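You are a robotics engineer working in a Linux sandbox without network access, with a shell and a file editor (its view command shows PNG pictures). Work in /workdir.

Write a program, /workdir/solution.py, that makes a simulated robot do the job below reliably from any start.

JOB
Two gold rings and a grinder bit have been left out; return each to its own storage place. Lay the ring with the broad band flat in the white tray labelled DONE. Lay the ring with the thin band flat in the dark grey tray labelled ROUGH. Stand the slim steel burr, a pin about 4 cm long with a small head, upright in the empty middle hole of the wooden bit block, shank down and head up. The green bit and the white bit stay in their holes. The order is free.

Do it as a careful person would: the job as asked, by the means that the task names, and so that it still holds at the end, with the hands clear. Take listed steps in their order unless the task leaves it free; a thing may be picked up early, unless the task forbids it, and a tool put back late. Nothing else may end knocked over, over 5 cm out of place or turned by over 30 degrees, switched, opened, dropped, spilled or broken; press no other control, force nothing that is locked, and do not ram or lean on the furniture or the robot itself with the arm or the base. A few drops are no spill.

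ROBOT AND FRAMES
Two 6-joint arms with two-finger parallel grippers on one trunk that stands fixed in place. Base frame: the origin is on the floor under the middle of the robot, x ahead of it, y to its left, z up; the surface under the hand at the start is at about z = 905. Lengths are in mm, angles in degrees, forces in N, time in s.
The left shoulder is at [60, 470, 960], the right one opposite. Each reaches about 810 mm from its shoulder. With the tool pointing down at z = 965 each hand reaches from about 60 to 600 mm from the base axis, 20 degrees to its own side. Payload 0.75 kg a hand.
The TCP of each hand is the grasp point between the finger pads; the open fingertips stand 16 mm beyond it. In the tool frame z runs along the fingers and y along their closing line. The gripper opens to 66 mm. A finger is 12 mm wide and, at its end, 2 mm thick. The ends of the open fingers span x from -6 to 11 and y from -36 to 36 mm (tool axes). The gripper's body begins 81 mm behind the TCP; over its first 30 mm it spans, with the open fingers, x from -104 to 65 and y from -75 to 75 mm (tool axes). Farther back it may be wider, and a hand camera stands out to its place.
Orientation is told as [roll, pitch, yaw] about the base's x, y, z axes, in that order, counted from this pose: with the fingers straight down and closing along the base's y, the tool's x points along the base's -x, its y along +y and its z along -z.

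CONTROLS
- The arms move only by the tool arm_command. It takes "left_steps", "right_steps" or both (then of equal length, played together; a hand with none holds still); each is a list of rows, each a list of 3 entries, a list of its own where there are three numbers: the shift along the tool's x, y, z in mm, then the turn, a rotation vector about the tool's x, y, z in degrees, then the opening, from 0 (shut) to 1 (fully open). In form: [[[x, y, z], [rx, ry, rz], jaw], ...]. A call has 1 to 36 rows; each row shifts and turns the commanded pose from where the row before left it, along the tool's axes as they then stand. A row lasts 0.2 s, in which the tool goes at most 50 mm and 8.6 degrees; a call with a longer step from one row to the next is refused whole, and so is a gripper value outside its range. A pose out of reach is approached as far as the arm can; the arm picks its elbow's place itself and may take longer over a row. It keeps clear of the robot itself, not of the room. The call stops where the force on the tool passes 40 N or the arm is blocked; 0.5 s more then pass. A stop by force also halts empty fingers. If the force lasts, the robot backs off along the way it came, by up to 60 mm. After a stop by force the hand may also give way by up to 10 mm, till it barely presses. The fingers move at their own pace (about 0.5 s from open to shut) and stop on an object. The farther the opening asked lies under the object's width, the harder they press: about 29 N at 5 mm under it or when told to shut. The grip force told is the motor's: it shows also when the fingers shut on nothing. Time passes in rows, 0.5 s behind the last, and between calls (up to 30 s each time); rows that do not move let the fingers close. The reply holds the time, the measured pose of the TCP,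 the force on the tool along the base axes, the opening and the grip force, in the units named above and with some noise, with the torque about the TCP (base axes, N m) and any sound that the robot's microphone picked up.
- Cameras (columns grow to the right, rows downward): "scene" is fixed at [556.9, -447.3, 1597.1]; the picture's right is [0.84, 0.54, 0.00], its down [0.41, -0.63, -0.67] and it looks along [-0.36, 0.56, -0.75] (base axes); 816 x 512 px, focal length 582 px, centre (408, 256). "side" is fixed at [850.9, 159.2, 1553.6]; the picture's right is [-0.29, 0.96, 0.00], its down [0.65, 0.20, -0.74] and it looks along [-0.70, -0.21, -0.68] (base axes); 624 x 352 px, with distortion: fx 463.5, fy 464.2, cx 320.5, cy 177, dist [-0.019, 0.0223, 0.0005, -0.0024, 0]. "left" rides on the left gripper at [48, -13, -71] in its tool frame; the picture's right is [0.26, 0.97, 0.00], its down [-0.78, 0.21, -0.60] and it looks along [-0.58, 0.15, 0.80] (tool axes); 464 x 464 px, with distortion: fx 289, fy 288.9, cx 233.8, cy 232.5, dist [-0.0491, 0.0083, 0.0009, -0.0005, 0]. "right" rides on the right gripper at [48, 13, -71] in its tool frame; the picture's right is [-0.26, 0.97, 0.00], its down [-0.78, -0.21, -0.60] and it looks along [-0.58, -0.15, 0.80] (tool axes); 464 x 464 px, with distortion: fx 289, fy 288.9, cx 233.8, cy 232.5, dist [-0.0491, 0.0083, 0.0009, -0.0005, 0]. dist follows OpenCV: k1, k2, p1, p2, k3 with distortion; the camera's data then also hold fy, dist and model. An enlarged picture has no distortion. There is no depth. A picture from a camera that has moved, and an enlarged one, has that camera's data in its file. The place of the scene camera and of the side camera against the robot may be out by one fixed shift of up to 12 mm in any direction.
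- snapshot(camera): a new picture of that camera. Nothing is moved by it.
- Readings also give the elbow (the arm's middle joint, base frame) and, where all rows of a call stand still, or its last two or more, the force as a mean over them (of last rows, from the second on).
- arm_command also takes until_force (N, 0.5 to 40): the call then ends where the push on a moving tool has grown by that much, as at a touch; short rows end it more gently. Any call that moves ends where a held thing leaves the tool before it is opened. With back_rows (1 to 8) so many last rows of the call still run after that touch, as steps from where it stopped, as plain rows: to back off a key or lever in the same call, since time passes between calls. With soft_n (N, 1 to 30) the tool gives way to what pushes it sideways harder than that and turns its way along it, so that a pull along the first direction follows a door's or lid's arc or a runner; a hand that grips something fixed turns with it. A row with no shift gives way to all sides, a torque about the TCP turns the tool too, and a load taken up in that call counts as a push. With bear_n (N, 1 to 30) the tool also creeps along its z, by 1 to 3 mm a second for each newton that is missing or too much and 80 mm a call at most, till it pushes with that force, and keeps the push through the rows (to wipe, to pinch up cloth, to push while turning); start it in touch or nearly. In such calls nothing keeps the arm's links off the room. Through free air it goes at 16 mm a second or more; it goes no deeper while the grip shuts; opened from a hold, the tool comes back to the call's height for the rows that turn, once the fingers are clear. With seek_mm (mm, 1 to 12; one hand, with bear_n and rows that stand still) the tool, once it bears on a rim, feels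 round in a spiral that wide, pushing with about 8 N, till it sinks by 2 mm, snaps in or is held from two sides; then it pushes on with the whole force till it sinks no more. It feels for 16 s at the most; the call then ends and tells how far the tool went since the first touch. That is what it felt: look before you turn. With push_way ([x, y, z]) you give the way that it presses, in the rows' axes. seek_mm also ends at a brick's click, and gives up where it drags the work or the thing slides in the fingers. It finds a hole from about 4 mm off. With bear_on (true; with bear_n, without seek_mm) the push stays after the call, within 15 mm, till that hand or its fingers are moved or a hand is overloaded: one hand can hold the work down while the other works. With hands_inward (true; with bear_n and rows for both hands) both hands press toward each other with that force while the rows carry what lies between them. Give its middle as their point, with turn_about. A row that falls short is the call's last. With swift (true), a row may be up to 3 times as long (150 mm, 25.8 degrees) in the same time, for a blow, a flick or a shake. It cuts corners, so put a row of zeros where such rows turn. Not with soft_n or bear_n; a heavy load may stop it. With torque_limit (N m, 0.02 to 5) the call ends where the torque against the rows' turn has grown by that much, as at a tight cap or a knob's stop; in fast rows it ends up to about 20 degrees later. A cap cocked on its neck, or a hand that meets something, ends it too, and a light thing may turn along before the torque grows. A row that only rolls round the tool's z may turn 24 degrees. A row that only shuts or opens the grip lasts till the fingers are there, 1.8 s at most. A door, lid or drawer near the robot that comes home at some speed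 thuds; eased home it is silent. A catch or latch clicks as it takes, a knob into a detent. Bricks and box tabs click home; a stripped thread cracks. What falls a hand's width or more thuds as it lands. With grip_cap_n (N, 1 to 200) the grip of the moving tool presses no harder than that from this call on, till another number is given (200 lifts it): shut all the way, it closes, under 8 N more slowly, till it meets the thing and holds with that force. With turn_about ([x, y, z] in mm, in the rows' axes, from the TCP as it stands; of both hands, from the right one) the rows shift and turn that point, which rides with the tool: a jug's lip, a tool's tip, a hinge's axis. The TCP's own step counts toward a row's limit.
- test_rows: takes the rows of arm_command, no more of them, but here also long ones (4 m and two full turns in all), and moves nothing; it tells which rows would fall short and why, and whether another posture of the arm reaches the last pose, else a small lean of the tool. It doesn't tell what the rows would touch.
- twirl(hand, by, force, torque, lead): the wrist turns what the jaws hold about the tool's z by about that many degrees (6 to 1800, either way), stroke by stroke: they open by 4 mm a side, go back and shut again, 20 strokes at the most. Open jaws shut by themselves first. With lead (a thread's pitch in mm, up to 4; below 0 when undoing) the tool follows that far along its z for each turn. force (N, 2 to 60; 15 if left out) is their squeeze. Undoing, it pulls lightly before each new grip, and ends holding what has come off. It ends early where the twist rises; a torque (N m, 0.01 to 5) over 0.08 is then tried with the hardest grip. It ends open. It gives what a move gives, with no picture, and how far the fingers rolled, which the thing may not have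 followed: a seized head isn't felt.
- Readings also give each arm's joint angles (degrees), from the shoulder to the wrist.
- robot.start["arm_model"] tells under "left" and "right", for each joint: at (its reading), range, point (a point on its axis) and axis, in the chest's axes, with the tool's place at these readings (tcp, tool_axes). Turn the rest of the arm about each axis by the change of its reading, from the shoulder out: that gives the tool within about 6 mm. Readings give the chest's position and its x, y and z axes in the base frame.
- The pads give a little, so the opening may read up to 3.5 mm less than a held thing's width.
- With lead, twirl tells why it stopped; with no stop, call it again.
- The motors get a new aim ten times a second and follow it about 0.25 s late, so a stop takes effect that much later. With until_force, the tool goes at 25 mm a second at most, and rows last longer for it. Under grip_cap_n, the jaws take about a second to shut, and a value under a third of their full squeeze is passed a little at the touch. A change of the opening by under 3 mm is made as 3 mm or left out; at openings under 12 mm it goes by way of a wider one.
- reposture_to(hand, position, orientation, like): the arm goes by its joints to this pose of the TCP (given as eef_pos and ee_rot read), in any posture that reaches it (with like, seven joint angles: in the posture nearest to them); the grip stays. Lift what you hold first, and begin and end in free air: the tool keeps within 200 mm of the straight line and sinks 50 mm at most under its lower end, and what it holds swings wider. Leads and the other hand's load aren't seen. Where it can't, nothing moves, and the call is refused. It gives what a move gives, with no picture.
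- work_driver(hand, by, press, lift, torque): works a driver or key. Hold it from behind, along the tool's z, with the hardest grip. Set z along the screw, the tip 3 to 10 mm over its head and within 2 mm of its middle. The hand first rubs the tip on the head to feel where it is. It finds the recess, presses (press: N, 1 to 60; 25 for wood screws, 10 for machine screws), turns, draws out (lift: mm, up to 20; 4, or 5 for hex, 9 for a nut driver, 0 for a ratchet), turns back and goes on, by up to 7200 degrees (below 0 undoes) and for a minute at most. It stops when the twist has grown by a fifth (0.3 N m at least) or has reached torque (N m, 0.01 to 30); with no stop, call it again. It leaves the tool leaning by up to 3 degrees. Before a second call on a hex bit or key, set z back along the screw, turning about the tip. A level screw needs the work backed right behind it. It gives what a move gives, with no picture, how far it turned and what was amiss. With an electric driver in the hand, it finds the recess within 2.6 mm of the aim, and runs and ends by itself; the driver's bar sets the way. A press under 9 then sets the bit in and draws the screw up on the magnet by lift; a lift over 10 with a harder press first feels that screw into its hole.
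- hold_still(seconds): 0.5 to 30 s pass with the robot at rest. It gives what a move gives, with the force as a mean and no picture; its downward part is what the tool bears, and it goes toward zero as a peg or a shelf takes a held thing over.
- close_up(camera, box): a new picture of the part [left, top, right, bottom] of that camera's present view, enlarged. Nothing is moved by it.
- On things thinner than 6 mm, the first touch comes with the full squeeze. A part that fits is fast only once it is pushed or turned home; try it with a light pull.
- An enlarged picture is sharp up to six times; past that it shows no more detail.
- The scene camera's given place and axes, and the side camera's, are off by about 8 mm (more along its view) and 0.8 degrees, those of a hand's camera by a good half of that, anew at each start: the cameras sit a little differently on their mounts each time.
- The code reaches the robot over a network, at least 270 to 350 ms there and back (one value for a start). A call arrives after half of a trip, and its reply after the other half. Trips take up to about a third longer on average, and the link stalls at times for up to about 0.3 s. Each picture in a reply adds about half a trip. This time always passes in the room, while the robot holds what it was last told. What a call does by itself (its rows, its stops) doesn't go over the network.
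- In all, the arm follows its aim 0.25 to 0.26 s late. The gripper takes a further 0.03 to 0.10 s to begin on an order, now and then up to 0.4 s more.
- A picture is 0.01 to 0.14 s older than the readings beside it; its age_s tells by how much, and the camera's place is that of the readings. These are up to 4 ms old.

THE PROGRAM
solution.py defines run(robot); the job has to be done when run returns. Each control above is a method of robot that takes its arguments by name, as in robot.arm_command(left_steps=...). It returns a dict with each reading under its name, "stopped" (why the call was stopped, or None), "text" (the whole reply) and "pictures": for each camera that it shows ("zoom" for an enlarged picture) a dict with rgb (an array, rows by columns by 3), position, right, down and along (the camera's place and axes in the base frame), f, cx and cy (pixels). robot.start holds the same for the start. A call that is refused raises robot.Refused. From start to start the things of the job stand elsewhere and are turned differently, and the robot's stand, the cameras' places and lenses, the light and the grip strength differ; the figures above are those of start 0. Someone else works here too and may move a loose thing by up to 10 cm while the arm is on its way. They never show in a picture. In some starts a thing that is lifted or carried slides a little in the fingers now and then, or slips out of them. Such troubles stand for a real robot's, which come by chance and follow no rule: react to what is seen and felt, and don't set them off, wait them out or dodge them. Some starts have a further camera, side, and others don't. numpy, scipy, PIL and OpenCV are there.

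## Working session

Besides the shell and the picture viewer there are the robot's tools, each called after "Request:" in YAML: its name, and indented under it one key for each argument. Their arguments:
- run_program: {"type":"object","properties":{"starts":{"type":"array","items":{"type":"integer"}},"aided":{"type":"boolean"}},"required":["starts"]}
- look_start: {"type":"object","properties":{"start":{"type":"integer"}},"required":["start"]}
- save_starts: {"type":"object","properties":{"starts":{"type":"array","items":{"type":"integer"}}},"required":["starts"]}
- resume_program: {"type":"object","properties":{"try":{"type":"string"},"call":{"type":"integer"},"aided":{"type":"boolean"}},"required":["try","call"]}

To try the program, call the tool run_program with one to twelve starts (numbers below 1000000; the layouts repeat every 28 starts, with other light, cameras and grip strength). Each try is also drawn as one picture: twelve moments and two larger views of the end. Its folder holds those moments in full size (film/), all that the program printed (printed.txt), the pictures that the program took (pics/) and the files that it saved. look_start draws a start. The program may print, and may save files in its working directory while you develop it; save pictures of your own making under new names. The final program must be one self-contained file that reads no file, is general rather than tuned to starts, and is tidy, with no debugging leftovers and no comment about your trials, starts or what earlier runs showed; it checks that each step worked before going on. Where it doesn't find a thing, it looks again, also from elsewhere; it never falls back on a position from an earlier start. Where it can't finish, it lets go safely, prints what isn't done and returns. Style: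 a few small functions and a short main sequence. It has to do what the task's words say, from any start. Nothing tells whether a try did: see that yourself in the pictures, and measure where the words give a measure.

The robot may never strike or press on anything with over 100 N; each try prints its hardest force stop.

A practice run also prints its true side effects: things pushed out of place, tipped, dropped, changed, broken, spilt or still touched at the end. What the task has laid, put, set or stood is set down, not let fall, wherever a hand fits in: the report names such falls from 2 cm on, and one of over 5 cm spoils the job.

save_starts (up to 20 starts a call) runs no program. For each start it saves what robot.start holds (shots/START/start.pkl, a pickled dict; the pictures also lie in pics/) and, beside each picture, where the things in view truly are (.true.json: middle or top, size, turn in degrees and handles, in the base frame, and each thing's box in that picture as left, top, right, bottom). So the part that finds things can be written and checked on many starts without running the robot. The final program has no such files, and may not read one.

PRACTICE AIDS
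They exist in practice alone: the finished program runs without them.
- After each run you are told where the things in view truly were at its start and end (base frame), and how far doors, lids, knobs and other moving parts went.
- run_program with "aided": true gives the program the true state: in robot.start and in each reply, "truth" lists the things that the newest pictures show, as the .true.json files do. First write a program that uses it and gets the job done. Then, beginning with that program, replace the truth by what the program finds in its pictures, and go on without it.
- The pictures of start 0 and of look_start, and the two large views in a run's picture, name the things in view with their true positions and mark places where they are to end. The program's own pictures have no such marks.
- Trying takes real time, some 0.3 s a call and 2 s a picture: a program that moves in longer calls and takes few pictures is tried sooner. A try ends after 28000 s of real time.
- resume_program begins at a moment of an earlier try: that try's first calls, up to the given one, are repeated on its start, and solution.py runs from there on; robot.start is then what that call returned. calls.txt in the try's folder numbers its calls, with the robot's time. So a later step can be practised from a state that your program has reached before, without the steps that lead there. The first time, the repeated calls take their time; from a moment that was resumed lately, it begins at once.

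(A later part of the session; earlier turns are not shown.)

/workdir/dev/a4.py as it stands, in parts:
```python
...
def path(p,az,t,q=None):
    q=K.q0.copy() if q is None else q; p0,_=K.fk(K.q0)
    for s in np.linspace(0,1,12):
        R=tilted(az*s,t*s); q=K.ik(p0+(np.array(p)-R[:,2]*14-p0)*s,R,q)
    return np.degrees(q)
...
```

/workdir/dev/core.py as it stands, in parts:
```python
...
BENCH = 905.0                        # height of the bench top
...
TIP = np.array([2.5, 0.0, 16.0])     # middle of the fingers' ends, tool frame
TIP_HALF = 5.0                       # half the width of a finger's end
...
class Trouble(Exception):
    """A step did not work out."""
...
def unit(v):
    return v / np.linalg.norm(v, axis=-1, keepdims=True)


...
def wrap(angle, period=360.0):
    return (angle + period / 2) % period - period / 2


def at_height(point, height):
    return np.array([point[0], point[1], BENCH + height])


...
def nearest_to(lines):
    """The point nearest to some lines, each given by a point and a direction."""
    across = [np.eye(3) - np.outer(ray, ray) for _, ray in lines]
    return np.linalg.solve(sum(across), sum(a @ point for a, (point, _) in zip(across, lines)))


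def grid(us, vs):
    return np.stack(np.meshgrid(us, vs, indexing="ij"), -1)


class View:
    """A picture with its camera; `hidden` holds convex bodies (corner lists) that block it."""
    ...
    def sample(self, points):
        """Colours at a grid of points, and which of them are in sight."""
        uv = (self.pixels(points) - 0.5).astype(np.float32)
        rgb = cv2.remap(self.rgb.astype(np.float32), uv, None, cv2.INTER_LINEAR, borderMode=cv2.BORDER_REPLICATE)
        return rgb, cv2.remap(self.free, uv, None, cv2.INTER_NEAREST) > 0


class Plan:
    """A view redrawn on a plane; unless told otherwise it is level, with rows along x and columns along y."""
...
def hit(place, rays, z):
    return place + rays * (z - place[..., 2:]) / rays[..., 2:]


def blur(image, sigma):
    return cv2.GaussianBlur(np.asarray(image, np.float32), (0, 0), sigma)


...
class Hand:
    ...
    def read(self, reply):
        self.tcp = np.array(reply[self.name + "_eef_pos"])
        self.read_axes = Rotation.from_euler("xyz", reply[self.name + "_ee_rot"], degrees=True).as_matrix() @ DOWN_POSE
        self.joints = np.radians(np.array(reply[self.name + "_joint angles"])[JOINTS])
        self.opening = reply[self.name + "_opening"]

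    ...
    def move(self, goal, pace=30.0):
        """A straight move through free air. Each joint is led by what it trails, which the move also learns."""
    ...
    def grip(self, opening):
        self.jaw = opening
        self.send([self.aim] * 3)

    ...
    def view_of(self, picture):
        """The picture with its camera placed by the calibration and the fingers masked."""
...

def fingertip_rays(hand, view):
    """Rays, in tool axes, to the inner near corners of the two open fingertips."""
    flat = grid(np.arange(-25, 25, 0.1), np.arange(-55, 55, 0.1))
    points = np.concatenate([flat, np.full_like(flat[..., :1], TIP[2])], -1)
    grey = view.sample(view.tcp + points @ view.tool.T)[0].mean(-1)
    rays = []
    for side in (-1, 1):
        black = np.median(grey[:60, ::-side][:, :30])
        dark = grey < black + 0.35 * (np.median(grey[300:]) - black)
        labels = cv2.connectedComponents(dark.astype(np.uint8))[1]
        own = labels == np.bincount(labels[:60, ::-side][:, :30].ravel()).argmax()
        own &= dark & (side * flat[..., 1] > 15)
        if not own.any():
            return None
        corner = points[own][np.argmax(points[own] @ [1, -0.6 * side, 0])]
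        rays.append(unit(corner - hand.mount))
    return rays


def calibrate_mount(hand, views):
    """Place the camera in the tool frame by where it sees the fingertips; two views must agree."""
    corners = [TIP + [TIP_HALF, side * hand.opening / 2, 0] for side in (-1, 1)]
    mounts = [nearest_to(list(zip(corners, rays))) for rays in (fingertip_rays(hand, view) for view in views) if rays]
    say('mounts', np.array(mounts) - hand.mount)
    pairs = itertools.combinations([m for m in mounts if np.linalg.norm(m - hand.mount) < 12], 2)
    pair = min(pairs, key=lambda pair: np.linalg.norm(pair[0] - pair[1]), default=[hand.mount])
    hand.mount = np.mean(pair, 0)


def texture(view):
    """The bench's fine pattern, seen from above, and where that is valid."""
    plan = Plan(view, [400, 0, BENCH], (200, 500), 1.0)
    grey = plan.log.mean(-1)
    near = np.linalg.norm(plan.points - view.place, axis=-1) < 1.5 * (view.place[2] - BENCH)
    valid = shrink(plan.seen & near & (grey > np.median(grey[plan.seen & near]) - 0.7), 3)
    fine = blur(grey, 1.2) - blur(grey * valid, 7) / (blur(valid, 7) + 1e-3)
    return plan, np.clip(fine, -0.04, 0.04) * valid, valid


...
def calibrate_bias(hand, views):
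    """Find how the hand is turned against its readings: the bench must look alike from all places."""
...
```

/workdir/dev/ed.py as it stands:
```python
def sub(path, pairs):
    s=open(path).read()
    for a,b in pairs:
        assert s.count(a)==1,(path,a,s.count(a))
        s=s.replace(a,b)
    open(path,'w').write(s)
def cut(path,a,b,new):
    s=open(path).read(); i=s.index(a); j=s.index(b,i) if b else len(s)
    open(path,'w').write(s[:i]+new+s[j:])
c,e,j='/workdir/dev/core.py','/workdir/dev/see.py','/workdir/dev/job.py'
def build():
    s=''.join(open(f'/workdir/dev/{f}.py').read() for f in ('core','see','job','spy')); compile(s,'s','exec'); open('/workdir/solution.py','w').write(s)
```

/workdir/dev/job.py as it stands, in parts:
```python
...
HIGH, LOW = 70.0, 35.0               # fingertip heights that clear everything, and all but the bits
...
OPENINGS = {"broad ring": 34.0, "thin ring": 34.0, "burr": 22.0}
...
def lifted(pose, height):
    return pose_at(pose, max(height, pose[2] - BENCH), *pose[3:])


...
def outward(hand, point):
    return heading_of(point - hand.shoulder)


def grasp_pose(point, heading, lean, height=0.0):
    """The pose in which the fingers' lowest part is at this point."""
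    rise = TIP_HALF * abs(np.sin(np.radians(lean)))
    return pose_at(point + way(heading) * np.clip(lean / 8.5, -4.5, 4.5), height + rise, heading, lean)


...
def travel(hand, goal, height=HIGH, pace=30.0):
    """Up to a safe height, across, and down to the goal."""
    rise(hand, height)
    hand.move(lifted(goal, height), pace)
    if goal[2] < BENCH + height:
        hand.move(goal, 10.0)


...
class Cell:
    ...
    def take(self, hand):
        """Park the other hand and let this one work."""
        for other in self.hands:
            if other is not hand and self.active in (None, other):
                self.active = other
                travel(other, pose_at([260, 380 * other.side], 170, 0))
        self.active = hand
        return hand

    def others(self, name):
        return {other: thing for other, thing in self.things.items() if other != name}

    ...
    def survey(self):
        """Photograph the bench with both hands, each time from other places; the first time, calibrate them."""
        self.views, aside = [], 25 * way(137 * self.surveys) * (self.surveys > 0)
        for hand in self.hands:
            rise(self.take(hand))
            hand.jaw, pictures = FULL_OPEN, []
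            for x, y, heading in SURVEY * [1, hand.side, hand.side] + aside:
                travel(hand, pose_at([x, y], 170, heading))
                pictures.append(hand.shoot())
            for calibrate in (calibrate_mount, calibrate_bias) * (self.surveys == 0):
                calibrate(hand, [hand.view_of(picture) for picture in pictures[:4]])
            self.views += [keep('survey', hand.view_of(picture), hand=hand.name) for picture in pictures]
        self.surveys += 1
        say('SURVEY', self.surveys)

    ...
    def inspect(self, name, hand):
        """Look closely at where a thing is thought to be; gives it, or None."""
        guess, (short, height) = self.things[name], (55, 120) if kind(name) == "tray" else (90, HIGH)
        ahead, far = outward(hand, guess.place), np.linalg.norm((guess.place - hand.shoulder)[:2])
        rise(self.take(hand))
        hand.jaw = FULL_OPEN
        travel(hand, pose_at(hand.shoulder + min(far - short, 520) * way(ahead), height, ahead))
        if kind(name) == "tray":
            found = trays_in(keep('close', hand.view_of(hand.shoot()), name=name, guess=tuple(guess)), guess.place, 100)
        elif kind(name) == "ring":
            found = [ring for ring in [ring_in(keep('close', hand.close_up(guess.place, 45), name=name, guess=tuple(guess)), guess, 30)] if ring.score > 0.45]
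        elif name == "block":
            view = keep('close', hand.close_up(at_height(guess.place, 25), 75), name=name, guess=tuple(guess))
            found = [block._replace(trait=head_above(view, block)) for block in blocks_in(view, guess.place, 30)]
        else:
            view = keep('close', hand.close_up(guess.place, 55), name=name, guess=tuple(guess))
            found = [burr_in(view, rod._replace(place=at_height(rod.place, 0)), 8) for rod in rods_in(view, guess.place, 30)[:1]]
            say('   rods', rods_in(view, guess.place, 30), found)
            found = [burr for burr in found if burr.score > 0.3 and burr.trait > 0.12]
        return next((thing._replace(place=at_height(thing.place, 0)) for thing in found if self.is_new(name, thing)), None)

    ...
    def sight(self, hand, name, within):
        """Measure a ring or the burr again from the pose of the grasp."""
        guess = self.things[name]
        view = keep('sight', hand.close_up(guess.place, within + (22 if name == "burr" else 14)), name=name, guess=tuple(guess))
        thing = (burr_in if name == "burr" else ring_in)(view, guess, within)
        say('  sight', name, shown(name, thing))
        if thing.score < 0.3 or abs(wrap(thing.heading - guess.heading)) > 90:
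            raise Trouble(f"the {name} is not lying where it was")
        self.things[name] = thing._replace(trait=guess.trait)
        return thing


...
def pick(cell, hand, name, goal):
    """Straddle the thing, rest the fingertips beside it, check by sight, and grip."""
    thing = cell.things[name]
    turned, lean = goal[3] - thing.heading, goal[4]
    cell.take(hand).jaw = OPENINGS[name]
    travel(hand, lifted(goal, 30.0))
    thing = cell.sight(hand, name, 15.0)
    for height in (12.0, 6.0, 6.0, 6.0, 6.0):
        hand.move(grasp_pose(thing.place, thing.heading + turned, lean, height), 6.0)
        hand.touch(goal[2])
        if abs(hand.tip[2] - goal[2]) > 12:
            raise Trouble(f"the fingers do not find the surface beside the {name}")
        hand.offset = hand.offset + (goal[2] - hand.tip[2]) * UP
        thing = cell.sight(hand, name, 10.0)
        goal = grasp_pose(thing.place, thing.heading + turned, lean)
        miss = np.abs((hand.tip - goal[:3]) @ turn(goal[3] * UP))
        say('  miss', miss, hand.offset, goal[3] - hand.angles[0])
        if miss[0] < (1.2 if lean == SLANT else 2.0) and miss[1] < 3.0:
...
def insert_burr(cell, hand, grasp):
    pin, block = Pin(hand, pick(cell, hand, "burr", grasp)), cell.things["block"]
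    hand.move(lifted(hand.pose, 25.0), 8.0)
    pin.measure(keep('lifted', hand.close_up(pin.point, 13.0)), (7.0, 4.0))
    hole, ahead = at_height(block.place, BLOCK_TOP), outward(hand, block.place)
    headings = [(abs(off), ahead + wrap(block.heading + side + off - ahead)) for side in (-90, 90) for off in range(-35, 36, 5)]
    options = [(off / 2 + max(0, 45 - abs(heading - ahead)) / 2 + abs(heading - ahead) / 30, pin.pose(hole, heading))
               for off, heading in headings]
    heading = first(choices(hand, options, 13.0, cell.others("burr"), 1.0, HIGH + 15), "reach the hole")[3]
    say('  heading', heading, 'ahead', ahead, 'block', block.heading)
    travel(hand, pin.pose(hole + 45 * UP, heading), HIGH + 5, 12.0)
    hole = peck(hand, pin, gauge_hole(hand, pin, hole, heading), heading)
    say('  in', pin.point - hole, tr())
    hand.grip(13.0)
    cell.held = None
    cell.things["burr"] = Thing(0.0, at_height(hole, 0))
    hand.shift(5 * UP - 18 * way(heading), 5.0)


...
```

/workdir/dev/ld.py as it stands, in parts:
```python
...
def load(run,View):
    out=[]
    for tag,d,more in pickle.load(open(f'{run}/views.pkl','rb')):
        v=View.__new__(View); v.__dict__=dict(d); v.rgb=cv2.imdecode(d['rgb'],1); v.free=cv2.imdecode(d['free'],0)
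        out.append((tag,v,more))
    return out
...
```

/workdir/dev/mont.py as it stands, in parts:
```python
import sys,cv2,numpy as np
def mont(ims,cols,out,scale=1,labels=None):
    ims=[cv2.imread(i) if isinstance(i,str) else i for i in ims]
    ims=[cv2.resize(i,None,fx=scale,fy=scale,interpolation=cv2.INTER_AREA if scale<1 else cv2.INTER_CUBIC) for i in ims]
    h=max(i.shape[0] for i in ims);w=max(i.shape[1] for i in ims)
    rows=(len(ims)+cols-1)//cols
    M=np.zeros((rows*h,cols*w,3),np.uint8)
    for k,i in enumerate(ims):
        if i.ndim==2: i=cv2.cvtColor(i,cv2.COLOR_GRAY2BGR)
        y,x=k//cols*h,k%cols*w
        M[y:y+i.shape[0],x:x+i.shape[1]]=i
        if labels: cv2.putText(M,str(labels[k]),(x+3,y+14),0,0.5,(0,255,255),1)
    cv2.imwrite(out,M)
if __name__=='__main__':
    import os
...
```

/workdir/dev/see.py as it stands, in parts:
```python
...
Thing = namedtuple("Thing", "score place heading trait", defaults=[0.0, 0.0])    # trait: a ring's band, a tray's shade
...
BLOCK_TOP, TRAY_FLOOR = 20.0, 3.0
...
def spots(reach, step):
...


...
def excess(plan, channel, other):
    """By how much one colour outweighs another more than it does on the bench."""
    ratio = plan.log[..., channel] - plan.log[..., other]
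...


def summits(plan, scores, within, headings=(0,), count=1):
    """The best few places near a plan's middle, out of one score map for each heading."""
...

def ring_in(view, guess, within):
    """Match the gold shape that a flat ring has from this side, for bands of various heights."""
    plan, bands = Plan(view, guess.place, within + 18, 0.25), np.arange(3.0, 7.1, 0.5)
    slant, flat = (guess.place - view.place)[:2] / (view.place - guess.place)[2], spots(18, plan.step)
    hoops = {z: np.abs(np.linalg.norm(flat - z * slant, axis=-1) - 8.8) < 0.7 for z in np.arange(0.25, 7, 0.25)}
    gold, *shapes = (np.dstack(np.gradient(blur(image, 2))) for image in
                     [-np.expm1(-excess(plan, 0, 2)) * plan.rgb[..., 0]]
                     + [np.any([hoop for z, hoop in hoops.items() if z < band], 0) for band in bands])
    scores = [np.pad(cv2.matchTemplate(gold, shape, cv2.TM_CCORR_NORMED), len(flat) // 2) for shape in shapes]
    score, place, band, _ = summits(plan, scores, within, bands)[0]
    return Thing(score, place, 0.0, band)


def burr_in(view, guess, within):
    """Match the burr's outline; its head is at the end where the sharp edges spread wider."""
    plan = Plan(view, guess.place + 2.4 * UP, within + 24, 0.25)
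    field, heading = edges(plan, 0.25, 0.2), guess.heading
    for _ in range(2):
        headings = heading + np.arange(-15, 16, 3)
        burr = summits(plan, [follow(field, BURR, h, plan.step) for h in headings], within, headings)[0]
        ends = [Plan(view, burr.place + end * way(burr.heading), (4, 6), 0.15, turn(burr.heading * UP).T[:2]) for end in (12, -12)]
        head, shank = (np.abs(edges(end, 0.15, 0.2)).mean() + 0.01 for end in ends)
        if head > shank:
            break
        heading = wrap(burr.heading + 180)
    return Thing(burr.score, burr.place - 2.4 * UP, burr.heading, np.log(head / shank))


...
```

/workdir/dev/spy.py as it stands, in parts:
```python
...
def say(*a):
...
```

```bash
cd /workdir/dev; python3 - <<'E'
from ed import *
cut(c,'def fingertip_rays','def texture','''def calibrate_mount(hand, views):
    """Place the camera in the tool frame by where it sees the fingertips, which alone are dark in all views."""
    flat = grid(np.arange(-25, 25, 0.1), np.arange(-55, 55, 0.1))
    points = np.concatenate([flat, np.full_like(flat[..., :1], TIP[2])], -1)
    grey = np.max([view.sample(view.tcp + points @ view.tool.T)[0].mean(-1) for view in views], 0)
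    dark, lines = grey < np.percentile(grey, [5, 60]) @ [0.65, 0.35], []
    for side in (-1, 1):
        _, labels, sizes, _ = cv2.connectedComponentsWithStats(np.uint8(dark & (side * flat[..., 1] > 10)))
        own = points[labels == 1 + np.argmax(sizes[1:, cv2.CC_STAT_AREA])]
        corner = own[np.argmax(own @ [1, -0.6 * side, 0])]
        lines.append((TIP + [TIP_HALF, side * hand.opening / 2, 0], unit(corner - hand.mount)))
    say('mount', nearest_to(lines) - hand.mount)
    hand.mount = nearest_to(lines)


''')
E
cd ..; cat > dev/f3.py <<'E'
import sys; sys.path.insert(0,'/workdir/dev')
from ld import *
import types
G={'say':lambda *a:0}; exec(open('dev/core.py').read()+open('dev/see.py').read(),G); globals().update(G)
rng=np.random.default_rng(0); ims=[];lab=[]
for r in sorted(glob.glob('runs/01[67]_*')+glob.glob('runs/020*')):
    L=[(v,m) for t,v,m in load(r,View) if t=='survey']
    for name in ('left','right'):
        V=[v for v,m in L if m['hand']==name][:4]
        base=V[0].tool.T@(V[0].place-V[0].tcp); out=[]
        for k in range(6):
            e=rng.normal(0,5,3)*(k>0); W=[]
            for v in V:
                w=View.__new__(View); w.__dict__=dict(v.__dict__); w.place=v.place+v.tool@e; W.append(w)
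            h=types.SimpleNamespace(mount=base+e,opening=65.9); calibrate_mount(h,W); out.append(h.mount-base)
        out=np.array(out); print(r[5:],name,out[0],'spread',np.abs(out-out[0]).max(0))
E
python3 dev/f3.py
```

```text
016_start1 left [ 0.07  0.02 -0.14] spread [0.15 0.1  0.24]
016_start1 right [ 0.06 -0.08 -0.14] spread [0.16 0.07 0.27]
016_start20 left [ 0.02 -0.1  -0.15] spread [0.06 0.13 0.13]
016_start20 right [-0.1   0.08  0.12] spread [0.12 0.08 0.18]
016_start8 left [ 0.01 -0.05  0.09] spread [0.07 0.08 0.11]
016_start8 right [-0.04  0.1  -0.24] spread [0.13 0.05 0.26]
016_start9 left [-0.21 -0.16  0.02] spread [0.32 0.1  0.61]
016_start9 right [ 0.19 -0.02 -0.5 ] spread [0.13 0.11 0.17]
017_start11 left [-0.06 -0.01  0.34] spread [0.09 0.04 0.13]
017_start11 right [-0.09  0.02 -0.01] spread [0.08 0.06 0.09]
017_start15 left [-0.07 -0.08  0.05] spread [0.1  0.05 0.17]
017_start15 right [-0.09 -0.08 -0.03] spread [0.09 0.08 0.15]
017_start2 left [-3.3   2.78  5.07] spread [0.14 0.07 0.16]
017_start2 right [-0.17 -0.02  0.23] spread [0.25 0.15 0.34]
017_start21 left [-0.1   0.05  0.1 ] spread [0.08 0.11 0.06]
017_start21 right [-0.1  -0.05  0.1 ] spread [0.11 0.06 0.16]
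017_start24 left [-0.   -0.05  0.  ] spread [0.12 0.1  0.14]
017_start24 right [ 0.01  0.   -0.15] spread [0.1  0.05 0.18]
017_start26 left [-0.09 -0.04 -0.01] spread [0.07 0.05 0.11]
017_start26 right [ 0.03 -0.08 -0.4 ] spread [0.09 0.08 0.12]
017_start3 left [ 0.    0.03 -0.49] spread [0.27 0.11 0.36]
017_start3 right [-0.14 -0.08  0.08] spread [0.13 0.1  0.18]
017_start7 left [-0.08  0.06  0.19] spread [0.11 0.07 0.25]
017_start7 right [-0.16 -0.02  0.13] spread [0.16 0.11 0.19]
017_start8 left [-0.1   0.03  0.21] spread [0.1  0.09 0.15]
017_start8 right [-0.04  0.1  -0.24] spread [0.15 0.04 0.23]
017_start9 left [ 0.02 -0.09 -0.3 ] spread [0.18 0.16 0.26]
017_start9 right [-0.1   0.13 -0.01] spread [0.08 0.15 0.12]
020_start38 left [-0.14  0.06  0.32] spread [0.1  0.1  0.18]
020_start38 right [ 0.08 -0.03 -0.18] spread [0.17 0.06 0.26]
020_start41 left [ 0.01  0.   -0.02] spread [0.09 0.06 0.17]
020_start41 right [-1.46  5.53  2.67] spread [0.09 0.09 0.13]
```

```bash
cd /workdir/dev; python3 - <<'E'
from ed import *
cut(e,'def ring_in','def burr_in','''def ring_at(view, around, within):
    """Match the gold shape that a flat ring has from this side, for bands of various heights."""
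    plan, bands = Plan(view, around, within + 18, 0.25), np.arange(3.0, 7.1, 0.5)
    slant, flat = (around - view.place)[:2] / (view.place - around)[2], spots(18, plan.step)
    hoops = {z: np.abs(np.linalg.norm(flat - z * slant, axis=-1) - 8.8) < 0.7 for z in np.arange(0.25, 7, 0.25)}
    gold, *shapes = (np.dstack(np.gradient(blur(image, 2))) for image in
                     [-np.expm1(-excess(plan, 0, 2)) * plan.rgb[..., 0]]
                     + [np.any([hoop for z, hoop in hoops.items() if z < band], 0) for band in bands])
    scores = [np.pad(cv2.matchTemplate(gold, shape, cv2.TM_CCORR_NORMED), len(flat) // 2) for shape in shapes]
    score, place, band, _ = summits(plan, scores, within, bands)[0]
    return Thing(score, place, 0.0, band)


def ring_in(view, guess, within):
    """The best match at any distance, as the camera's height over the ring is known only roughly."""
    ray = ring_at(view, guess.place, within).place - view.place
    return max((ring_at(view, hit(view.place, ray, BENCH + z), 6) for z in range(-15, 31, 3)), key=lambda ring: ring.score)


''')
E
cd ..; cat > dev/f4.py <<'E'
import sys,time; sys.path.insert(0,'/workdir/dev')
from ld import *
G={'say':lambda *a:0}; exec(open('dev/core.py').read()+open('dev/see.py').read(),G); globals().update(G)
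TRUE = {'broad ring':'broad cast ring','thin ring':'rough ring'}
for r in sorted(glob.glob('runs/017_*')+glob.glob('runs/020*')):
    out=[]
    for k,(t,v,m) in enumerate(load(r,View)[:70]):
        if 'ring' in m.get('name','') and 'guess' in m and t in('close','sight'):
            g=Thing(0,np.array(m['guess'][1]) if isinstance(m['guess'],tuple) else m['guess']); t0=time.time()
            q=ring_in(v,g,30 if t=='close' else 12)
            out.append(f"{t[0]}{m['name'][0]} {q.score:.2f} b{q.trait:.1f} z{q.place[2]-905:.0f}")
    print(r[5:],' | '.join(out))
print(time.time()-t0)
E
python3 dev/f4.py
```

```text
017_start11 cb 0.86 b5.0 z12 | sb 0.88 b4.0 z12 | sb 0.87 b4.9 z6 | cb 0.87 b5.1 z12 | ct 0.93 b3.5 z9 | st 0.93 b3.0 z6 | st 0.88 b3.5 z3 | ct 0.89 b3.4 z6
017_start15 cb 0.76 b6.1 z0 | sb 0.82 b5.3 z6 | sb 0.77 b6.1 z6 | sb 0.77 b6.4 z6 | sb 0.76 b6.6 z6 | cb 0.84 b5.5 z9 | ct 0.88 b3.0 z6 | st 0.91 b3.6 z3 | st 0.84 b3.5 z3 | ct 0.92 b3.5 z9
017_start2 cb 0.73 b5.5 z3 | sb 0.78 b4.5 z3 | sb 0.75 b3.0 z12 | sb 0.75 b3.0 z12 | cb 0.90 b5.2 z15 | ct 0.91 b3.4 z9 | st 0.93 b3.0 z9 | st 0.90 b3.0 z3 | ct 0.93 b3.5 z9
017_start21 cb 0.82 b5.6 z3 | sb 0.89 b3.0 z6 | sb 0.84 b4.5 z6 | sb 0.84 b4.4 z6 | cb 0.88 b5.1 z9 | ct 0.95 b3.4 z6 | st 0.96 b3.0 z6 | st 0.93 b3.4 z3 | ct 0.93 b3.5 z9
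017_start24 cb 0.86 b5.6 z-3 | sb 0.86 b4.8 z0 | sb 0.82 b4.3 z6 | sb 0.84 b4.4 z6 | cb 0.90 b5.6 z6 | ct 0.90 b3.6 z3 | st 0.93 b3.0 z6 | st 0.92 b3.3 z3 | ct 0.89 b3.4 z6
017_start26 cb 0.89 b5.5 z12 | sb 0.91 b3.7 z12 | sb 0.88 b4.5 z6 | cb 0.90 b5.1 z12 | ct 0.85 b3.5 z9 | st 0.91 b3.0 z6 | st 0.83 b3.4 z3 | ct 0.90 b3.0 z12
017_start3 cb 0.86 b5.4 z6 | sb 0.91 b3.7 z9 | sb 0.86 b4.5 z6 | cb 0.89 b5.4 z6 | ct 0.93 b3.4 z6 | st 0.93 b3.3 z3 | st 0.91 b3.3 z3 | ct 0.88 b3.0 z9
017_start7 cb 0.91 b5.4 z15 | sb 0.92 b4.1 z15 | sb 0.88 b3.9 z6 | cb 0.92 b5.5 z9 | ct 0.91 b3.4 z6 | st 0.93 b3.0 z6 | st 0.88 b3.5 z0 | st 0.87 b3.0 z3 | st 0.88 b3.0 z3 | ct 0.90 b3.0 z9
017_start8 cb 0.86 b5.4 z6 | sb 0.90 b4.1 z6 | sb 0.86 b4.7 z6 | cb 0.89 b5.4 z9 | ct 0.95 b3.5 z3 | st 0.95 b3.0 z3 | st 0.92 b3.3 z3 | st 0.93 b3.4 z3 | ct 0.92 b3.5 z6
017_start9 cb 0.87 b5.0 z0 | sb 0.92 b4.1 z0 | sb 0.89 b4.0 z6 | sb 0.88 b4.1 z6 | cb 0.85 b5.1 z12 | ct 0.93 b3.4 z6 | st 0.93 b3.6 z6 | st 0.93 b3.4 z3 | ct 0.90 b3.0 z9
020_start38 cb 0.90 b3.5 z6 | ct 0.83 b5.0 z6 | cb 0.82 b5.1 z6 | sb 0.91 b3.0 z9 | sb 0.88 b4.0 z6 | cb 0.85 b4.8 z9 | ct 0.88 b3.4 z6 | st 0.93 b3.0 z6 | st 0.90 b3.3 z3 | ct 0.89 b3.6 z9 | cb 0.86 b4.9 z9 | ct 0.88 b3.0 z9
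020_start41 cb 0.87 b5.4 z9 | ct 0.93 b3.0 z9 | cb 0.87 b5.5 z9 | sb 0.91 b3.5 z9 | sb 0.88 b4.3 z6 | cb 0.91 b5.5 z9 | ct 0.94 b3.3 z6 | st 0.93 b3.3 z3 | st 0.91 b3.5 z3 | ct 0.90 b3.0 z12 | cb 0.91 b5.2 z12 | ct 0.87 b3.3 z18 | ct 0.88 b3.4 z18
1.1557371616363525
```

```bash
cd /workdir; cat > dev/f5.py <<'E'
import sys,time; sys.path.insert(0,'/workdir/dev')
from ld import *
D=None
for R,T in ((8.8,.7),(9.1,.7),(9.1,.9),(9.3,.9),(9.3,1.1)):
    G={'say':lambda *a:0}; exec(open('dev/core.py').read()+open('dev/see.py').read().replace('- 8.8) < 0.7',f'- {R}) < {T}'),G); globals().update(G)
    res={}
    for r in sorted(glob.glob('runs/017_*')+glob.glob('runs/020*')):
        L=load(r,View)[:70]
        for k,(t,v,m) in enumerate(L):
            if 'ring' in m.get('name','') and 'guess' in m and t in('close','sight'):
                if t=='sight' and L[k+1][0]=='sight': continue
                if r.endswith('38') and k<15: continue
                g=Thing(0,np.array(m['guess'][1]) if isinstance(m['guess'],tuple) else m['guess'])
                q=ring_in(v,g,30 if t=='close' else 12)
                res.setdefault(t+m['name'][0],[]).append((q.score,q.trait,q.place[2]-905))
    print(R,T)
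    for k,a in res.items(): a=np.array(a); print('  ',k,'min',a.min(0),'mean',a.mean(0),'max',a.max(0))
E
python3 dev/f5.py
```

```text
8.8 0.7
   closeb min [ 0.73  4.78 -3.  ] mean [0.86 5.33 8.  ] max [ 0.92  6.09 15.  ]
   sightb min [0.75 3.   6.  ] mean [0.85 4.45 6.5 ] max [ 0.88  6.64 12.  ]
   closet min [0.85 3.   3.  ] mean [0.91 3.31 8.36] max [ 0.95  3.58 18.  ]
   sightt min [0.83 3.   3.  ] mean [0.9  3.32 3.  ] max [0.93 3.51 3.  ]
9.1 0.7
   closeb min [ 0.73  4.81 -6.  ] mean [0.86 5.52 3.11] max [0.91 6.43 9.  ]
   sightb min [0.75 3.99 3.  ] mean [0.85 4.83 3.5 ] max [0.88 6.7  9.  ]
   closet min [ 0.85  3.   -3.  ] mean [0.91 3.51 3.43] max [ 0.95  3.99 15.  ]
   sightt min [0.82 3.   0.  ] mean [0.89 3.37 0.5 ] max [0.93 3.64 3.  ]
9.1 0.9
   closeb min [ 0.72  4.39 -9.  ] mean [0.86 5.08 2.  ] max [0.91 6.04 9.  ]
   sightb min [0.74 3.   3.  ] mean [0.84 3.86 3.5 ] max [0.88 5.52 9.  ]
   closet min [ 0.84  3.   -3.  ] mean [0.9  3.02 2.89] max [ 0.95  3.5  15.  ]
   sightt min [0.82 3.   0.  ] mean [0.89 3.   0.  ] max [0.92 3.   0.  ]
9.3 0.9
   closeb min [  0.72   4.43 -12.  ] mean [ 0.86  5.19 -1.44] max [0.91 5.91 6.  ]
   sightb min [0.73 3.45 0.  ] mean [0.84 4.32 0.75] max [0.89 5.9  6.  ]
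   closet min [ 0.84  3.   -6.  ] mean [ 0.9   3.04 -0.32] max [ 0.95  3.39 12.  ]
   sightt min [ 0.81  3.   -3.  ] mean [ 0.88  3.   -1.25] max [0.92 3.   0.  ]
9.3 1.1
   closeb min [  0.7    3.93 -12.  ] mean [ 0.85  4.73 -2.11] max [0.9  5.46 6.  ]
   sightb min [0.71 3.   0.  ] mean [0.83 3.51 0.5 ] max [0.88 4.92 6.  ]
   closet min [ 0.83  3.   -9.  ] mean [ 0.88  3.   -1.61] max [ 0.93  3.   12.  ]
   sightt min [ 0.77  3.   -3.  ] mean [ 0.84  3.   -1.75] max [0.87 3.   0.  ]
```

```bash
cd /workdir/dev; python3 - <<'E'
from ed import *
sub(e,[("- 8.8) < 0.7","- 9.2) < 0.7"),("range(-15, 31, 3)","range(-18, 28, 3)")])
sub(j,[
("if ring.score > 0.45]","if ring.score > 0.55]"),
("""        self.active = hand
        return hand
""","""        self.active = hand
        if hand:
            hand.offset = np.zeros(3)
        return hand
"""),
("""        if thing.score < 0.3 or abs(wrap(thing.heading - guess.heading)) > 90:
            raise Trouble(f"the {name} is not lying where it was")
        self.things[name] = thing._replace(trait=guess.trait)
        return thing
""","""        if thing.score < (0.38 if name == "burr" else 0.55) or abs(wrap(thing.heading - guess.heading)) > 90:
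            raise Trouble(f"the {name} is not lying where it was")
        self.things[name] = thing._replace(place=hit(view.place, thing.place - view.place, BENCH), trait=guess.trait)
        return self.things[name]
"""),
("""    cell.take(hand).jaw = OPENINGS[name]
    travel(hand, lifted(goal, 30.0))
    thing = cell.sight(hand, name, 15.0)
    for height in (12.0, 6.0, 6.0, 6.0, 6.0):
        hand.move(grasp_pose(thing.place, thing.heading + turned, lean, height), 6.0)
""","""    travel(cell.take(hand), lifted(goal, HIGH))
    thing = cell.sight(hand, name, 25.0)
    hand.grip(OPENINGS[name])
    for height in (14.0, 6.0, 6.0, 6.0, 6.0):
        hand.move(grasp_pose(thing.place, thing.heading + turned, lean, height), 6.0)
"""),
("""    hole, ahead = at_height(block.place, BLOCK_TOP), outward(hand, block.place)
""","""    hand.offset = np.zeros(3)
    hole, ahead = at_height(block.place, BLOCK_TOP), outward(hand, block.place)
"""),
("""            for calibrate in (calibrate_mount, calibrate_bias) * (self.surveys == 0):
                calibrate(hand, [hand.view_of(picture) for picture in pictures[:4]])
""","""            if self.surveys == 0:
                calibrate_mount(hand, [hand.view_of(picture) for picture in pictures])
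                calibrate_bias(hand, [hand.view_of(picture) for picture in pictures[:4]])
"""),
])
build()
E
```

```text
(no output)
```

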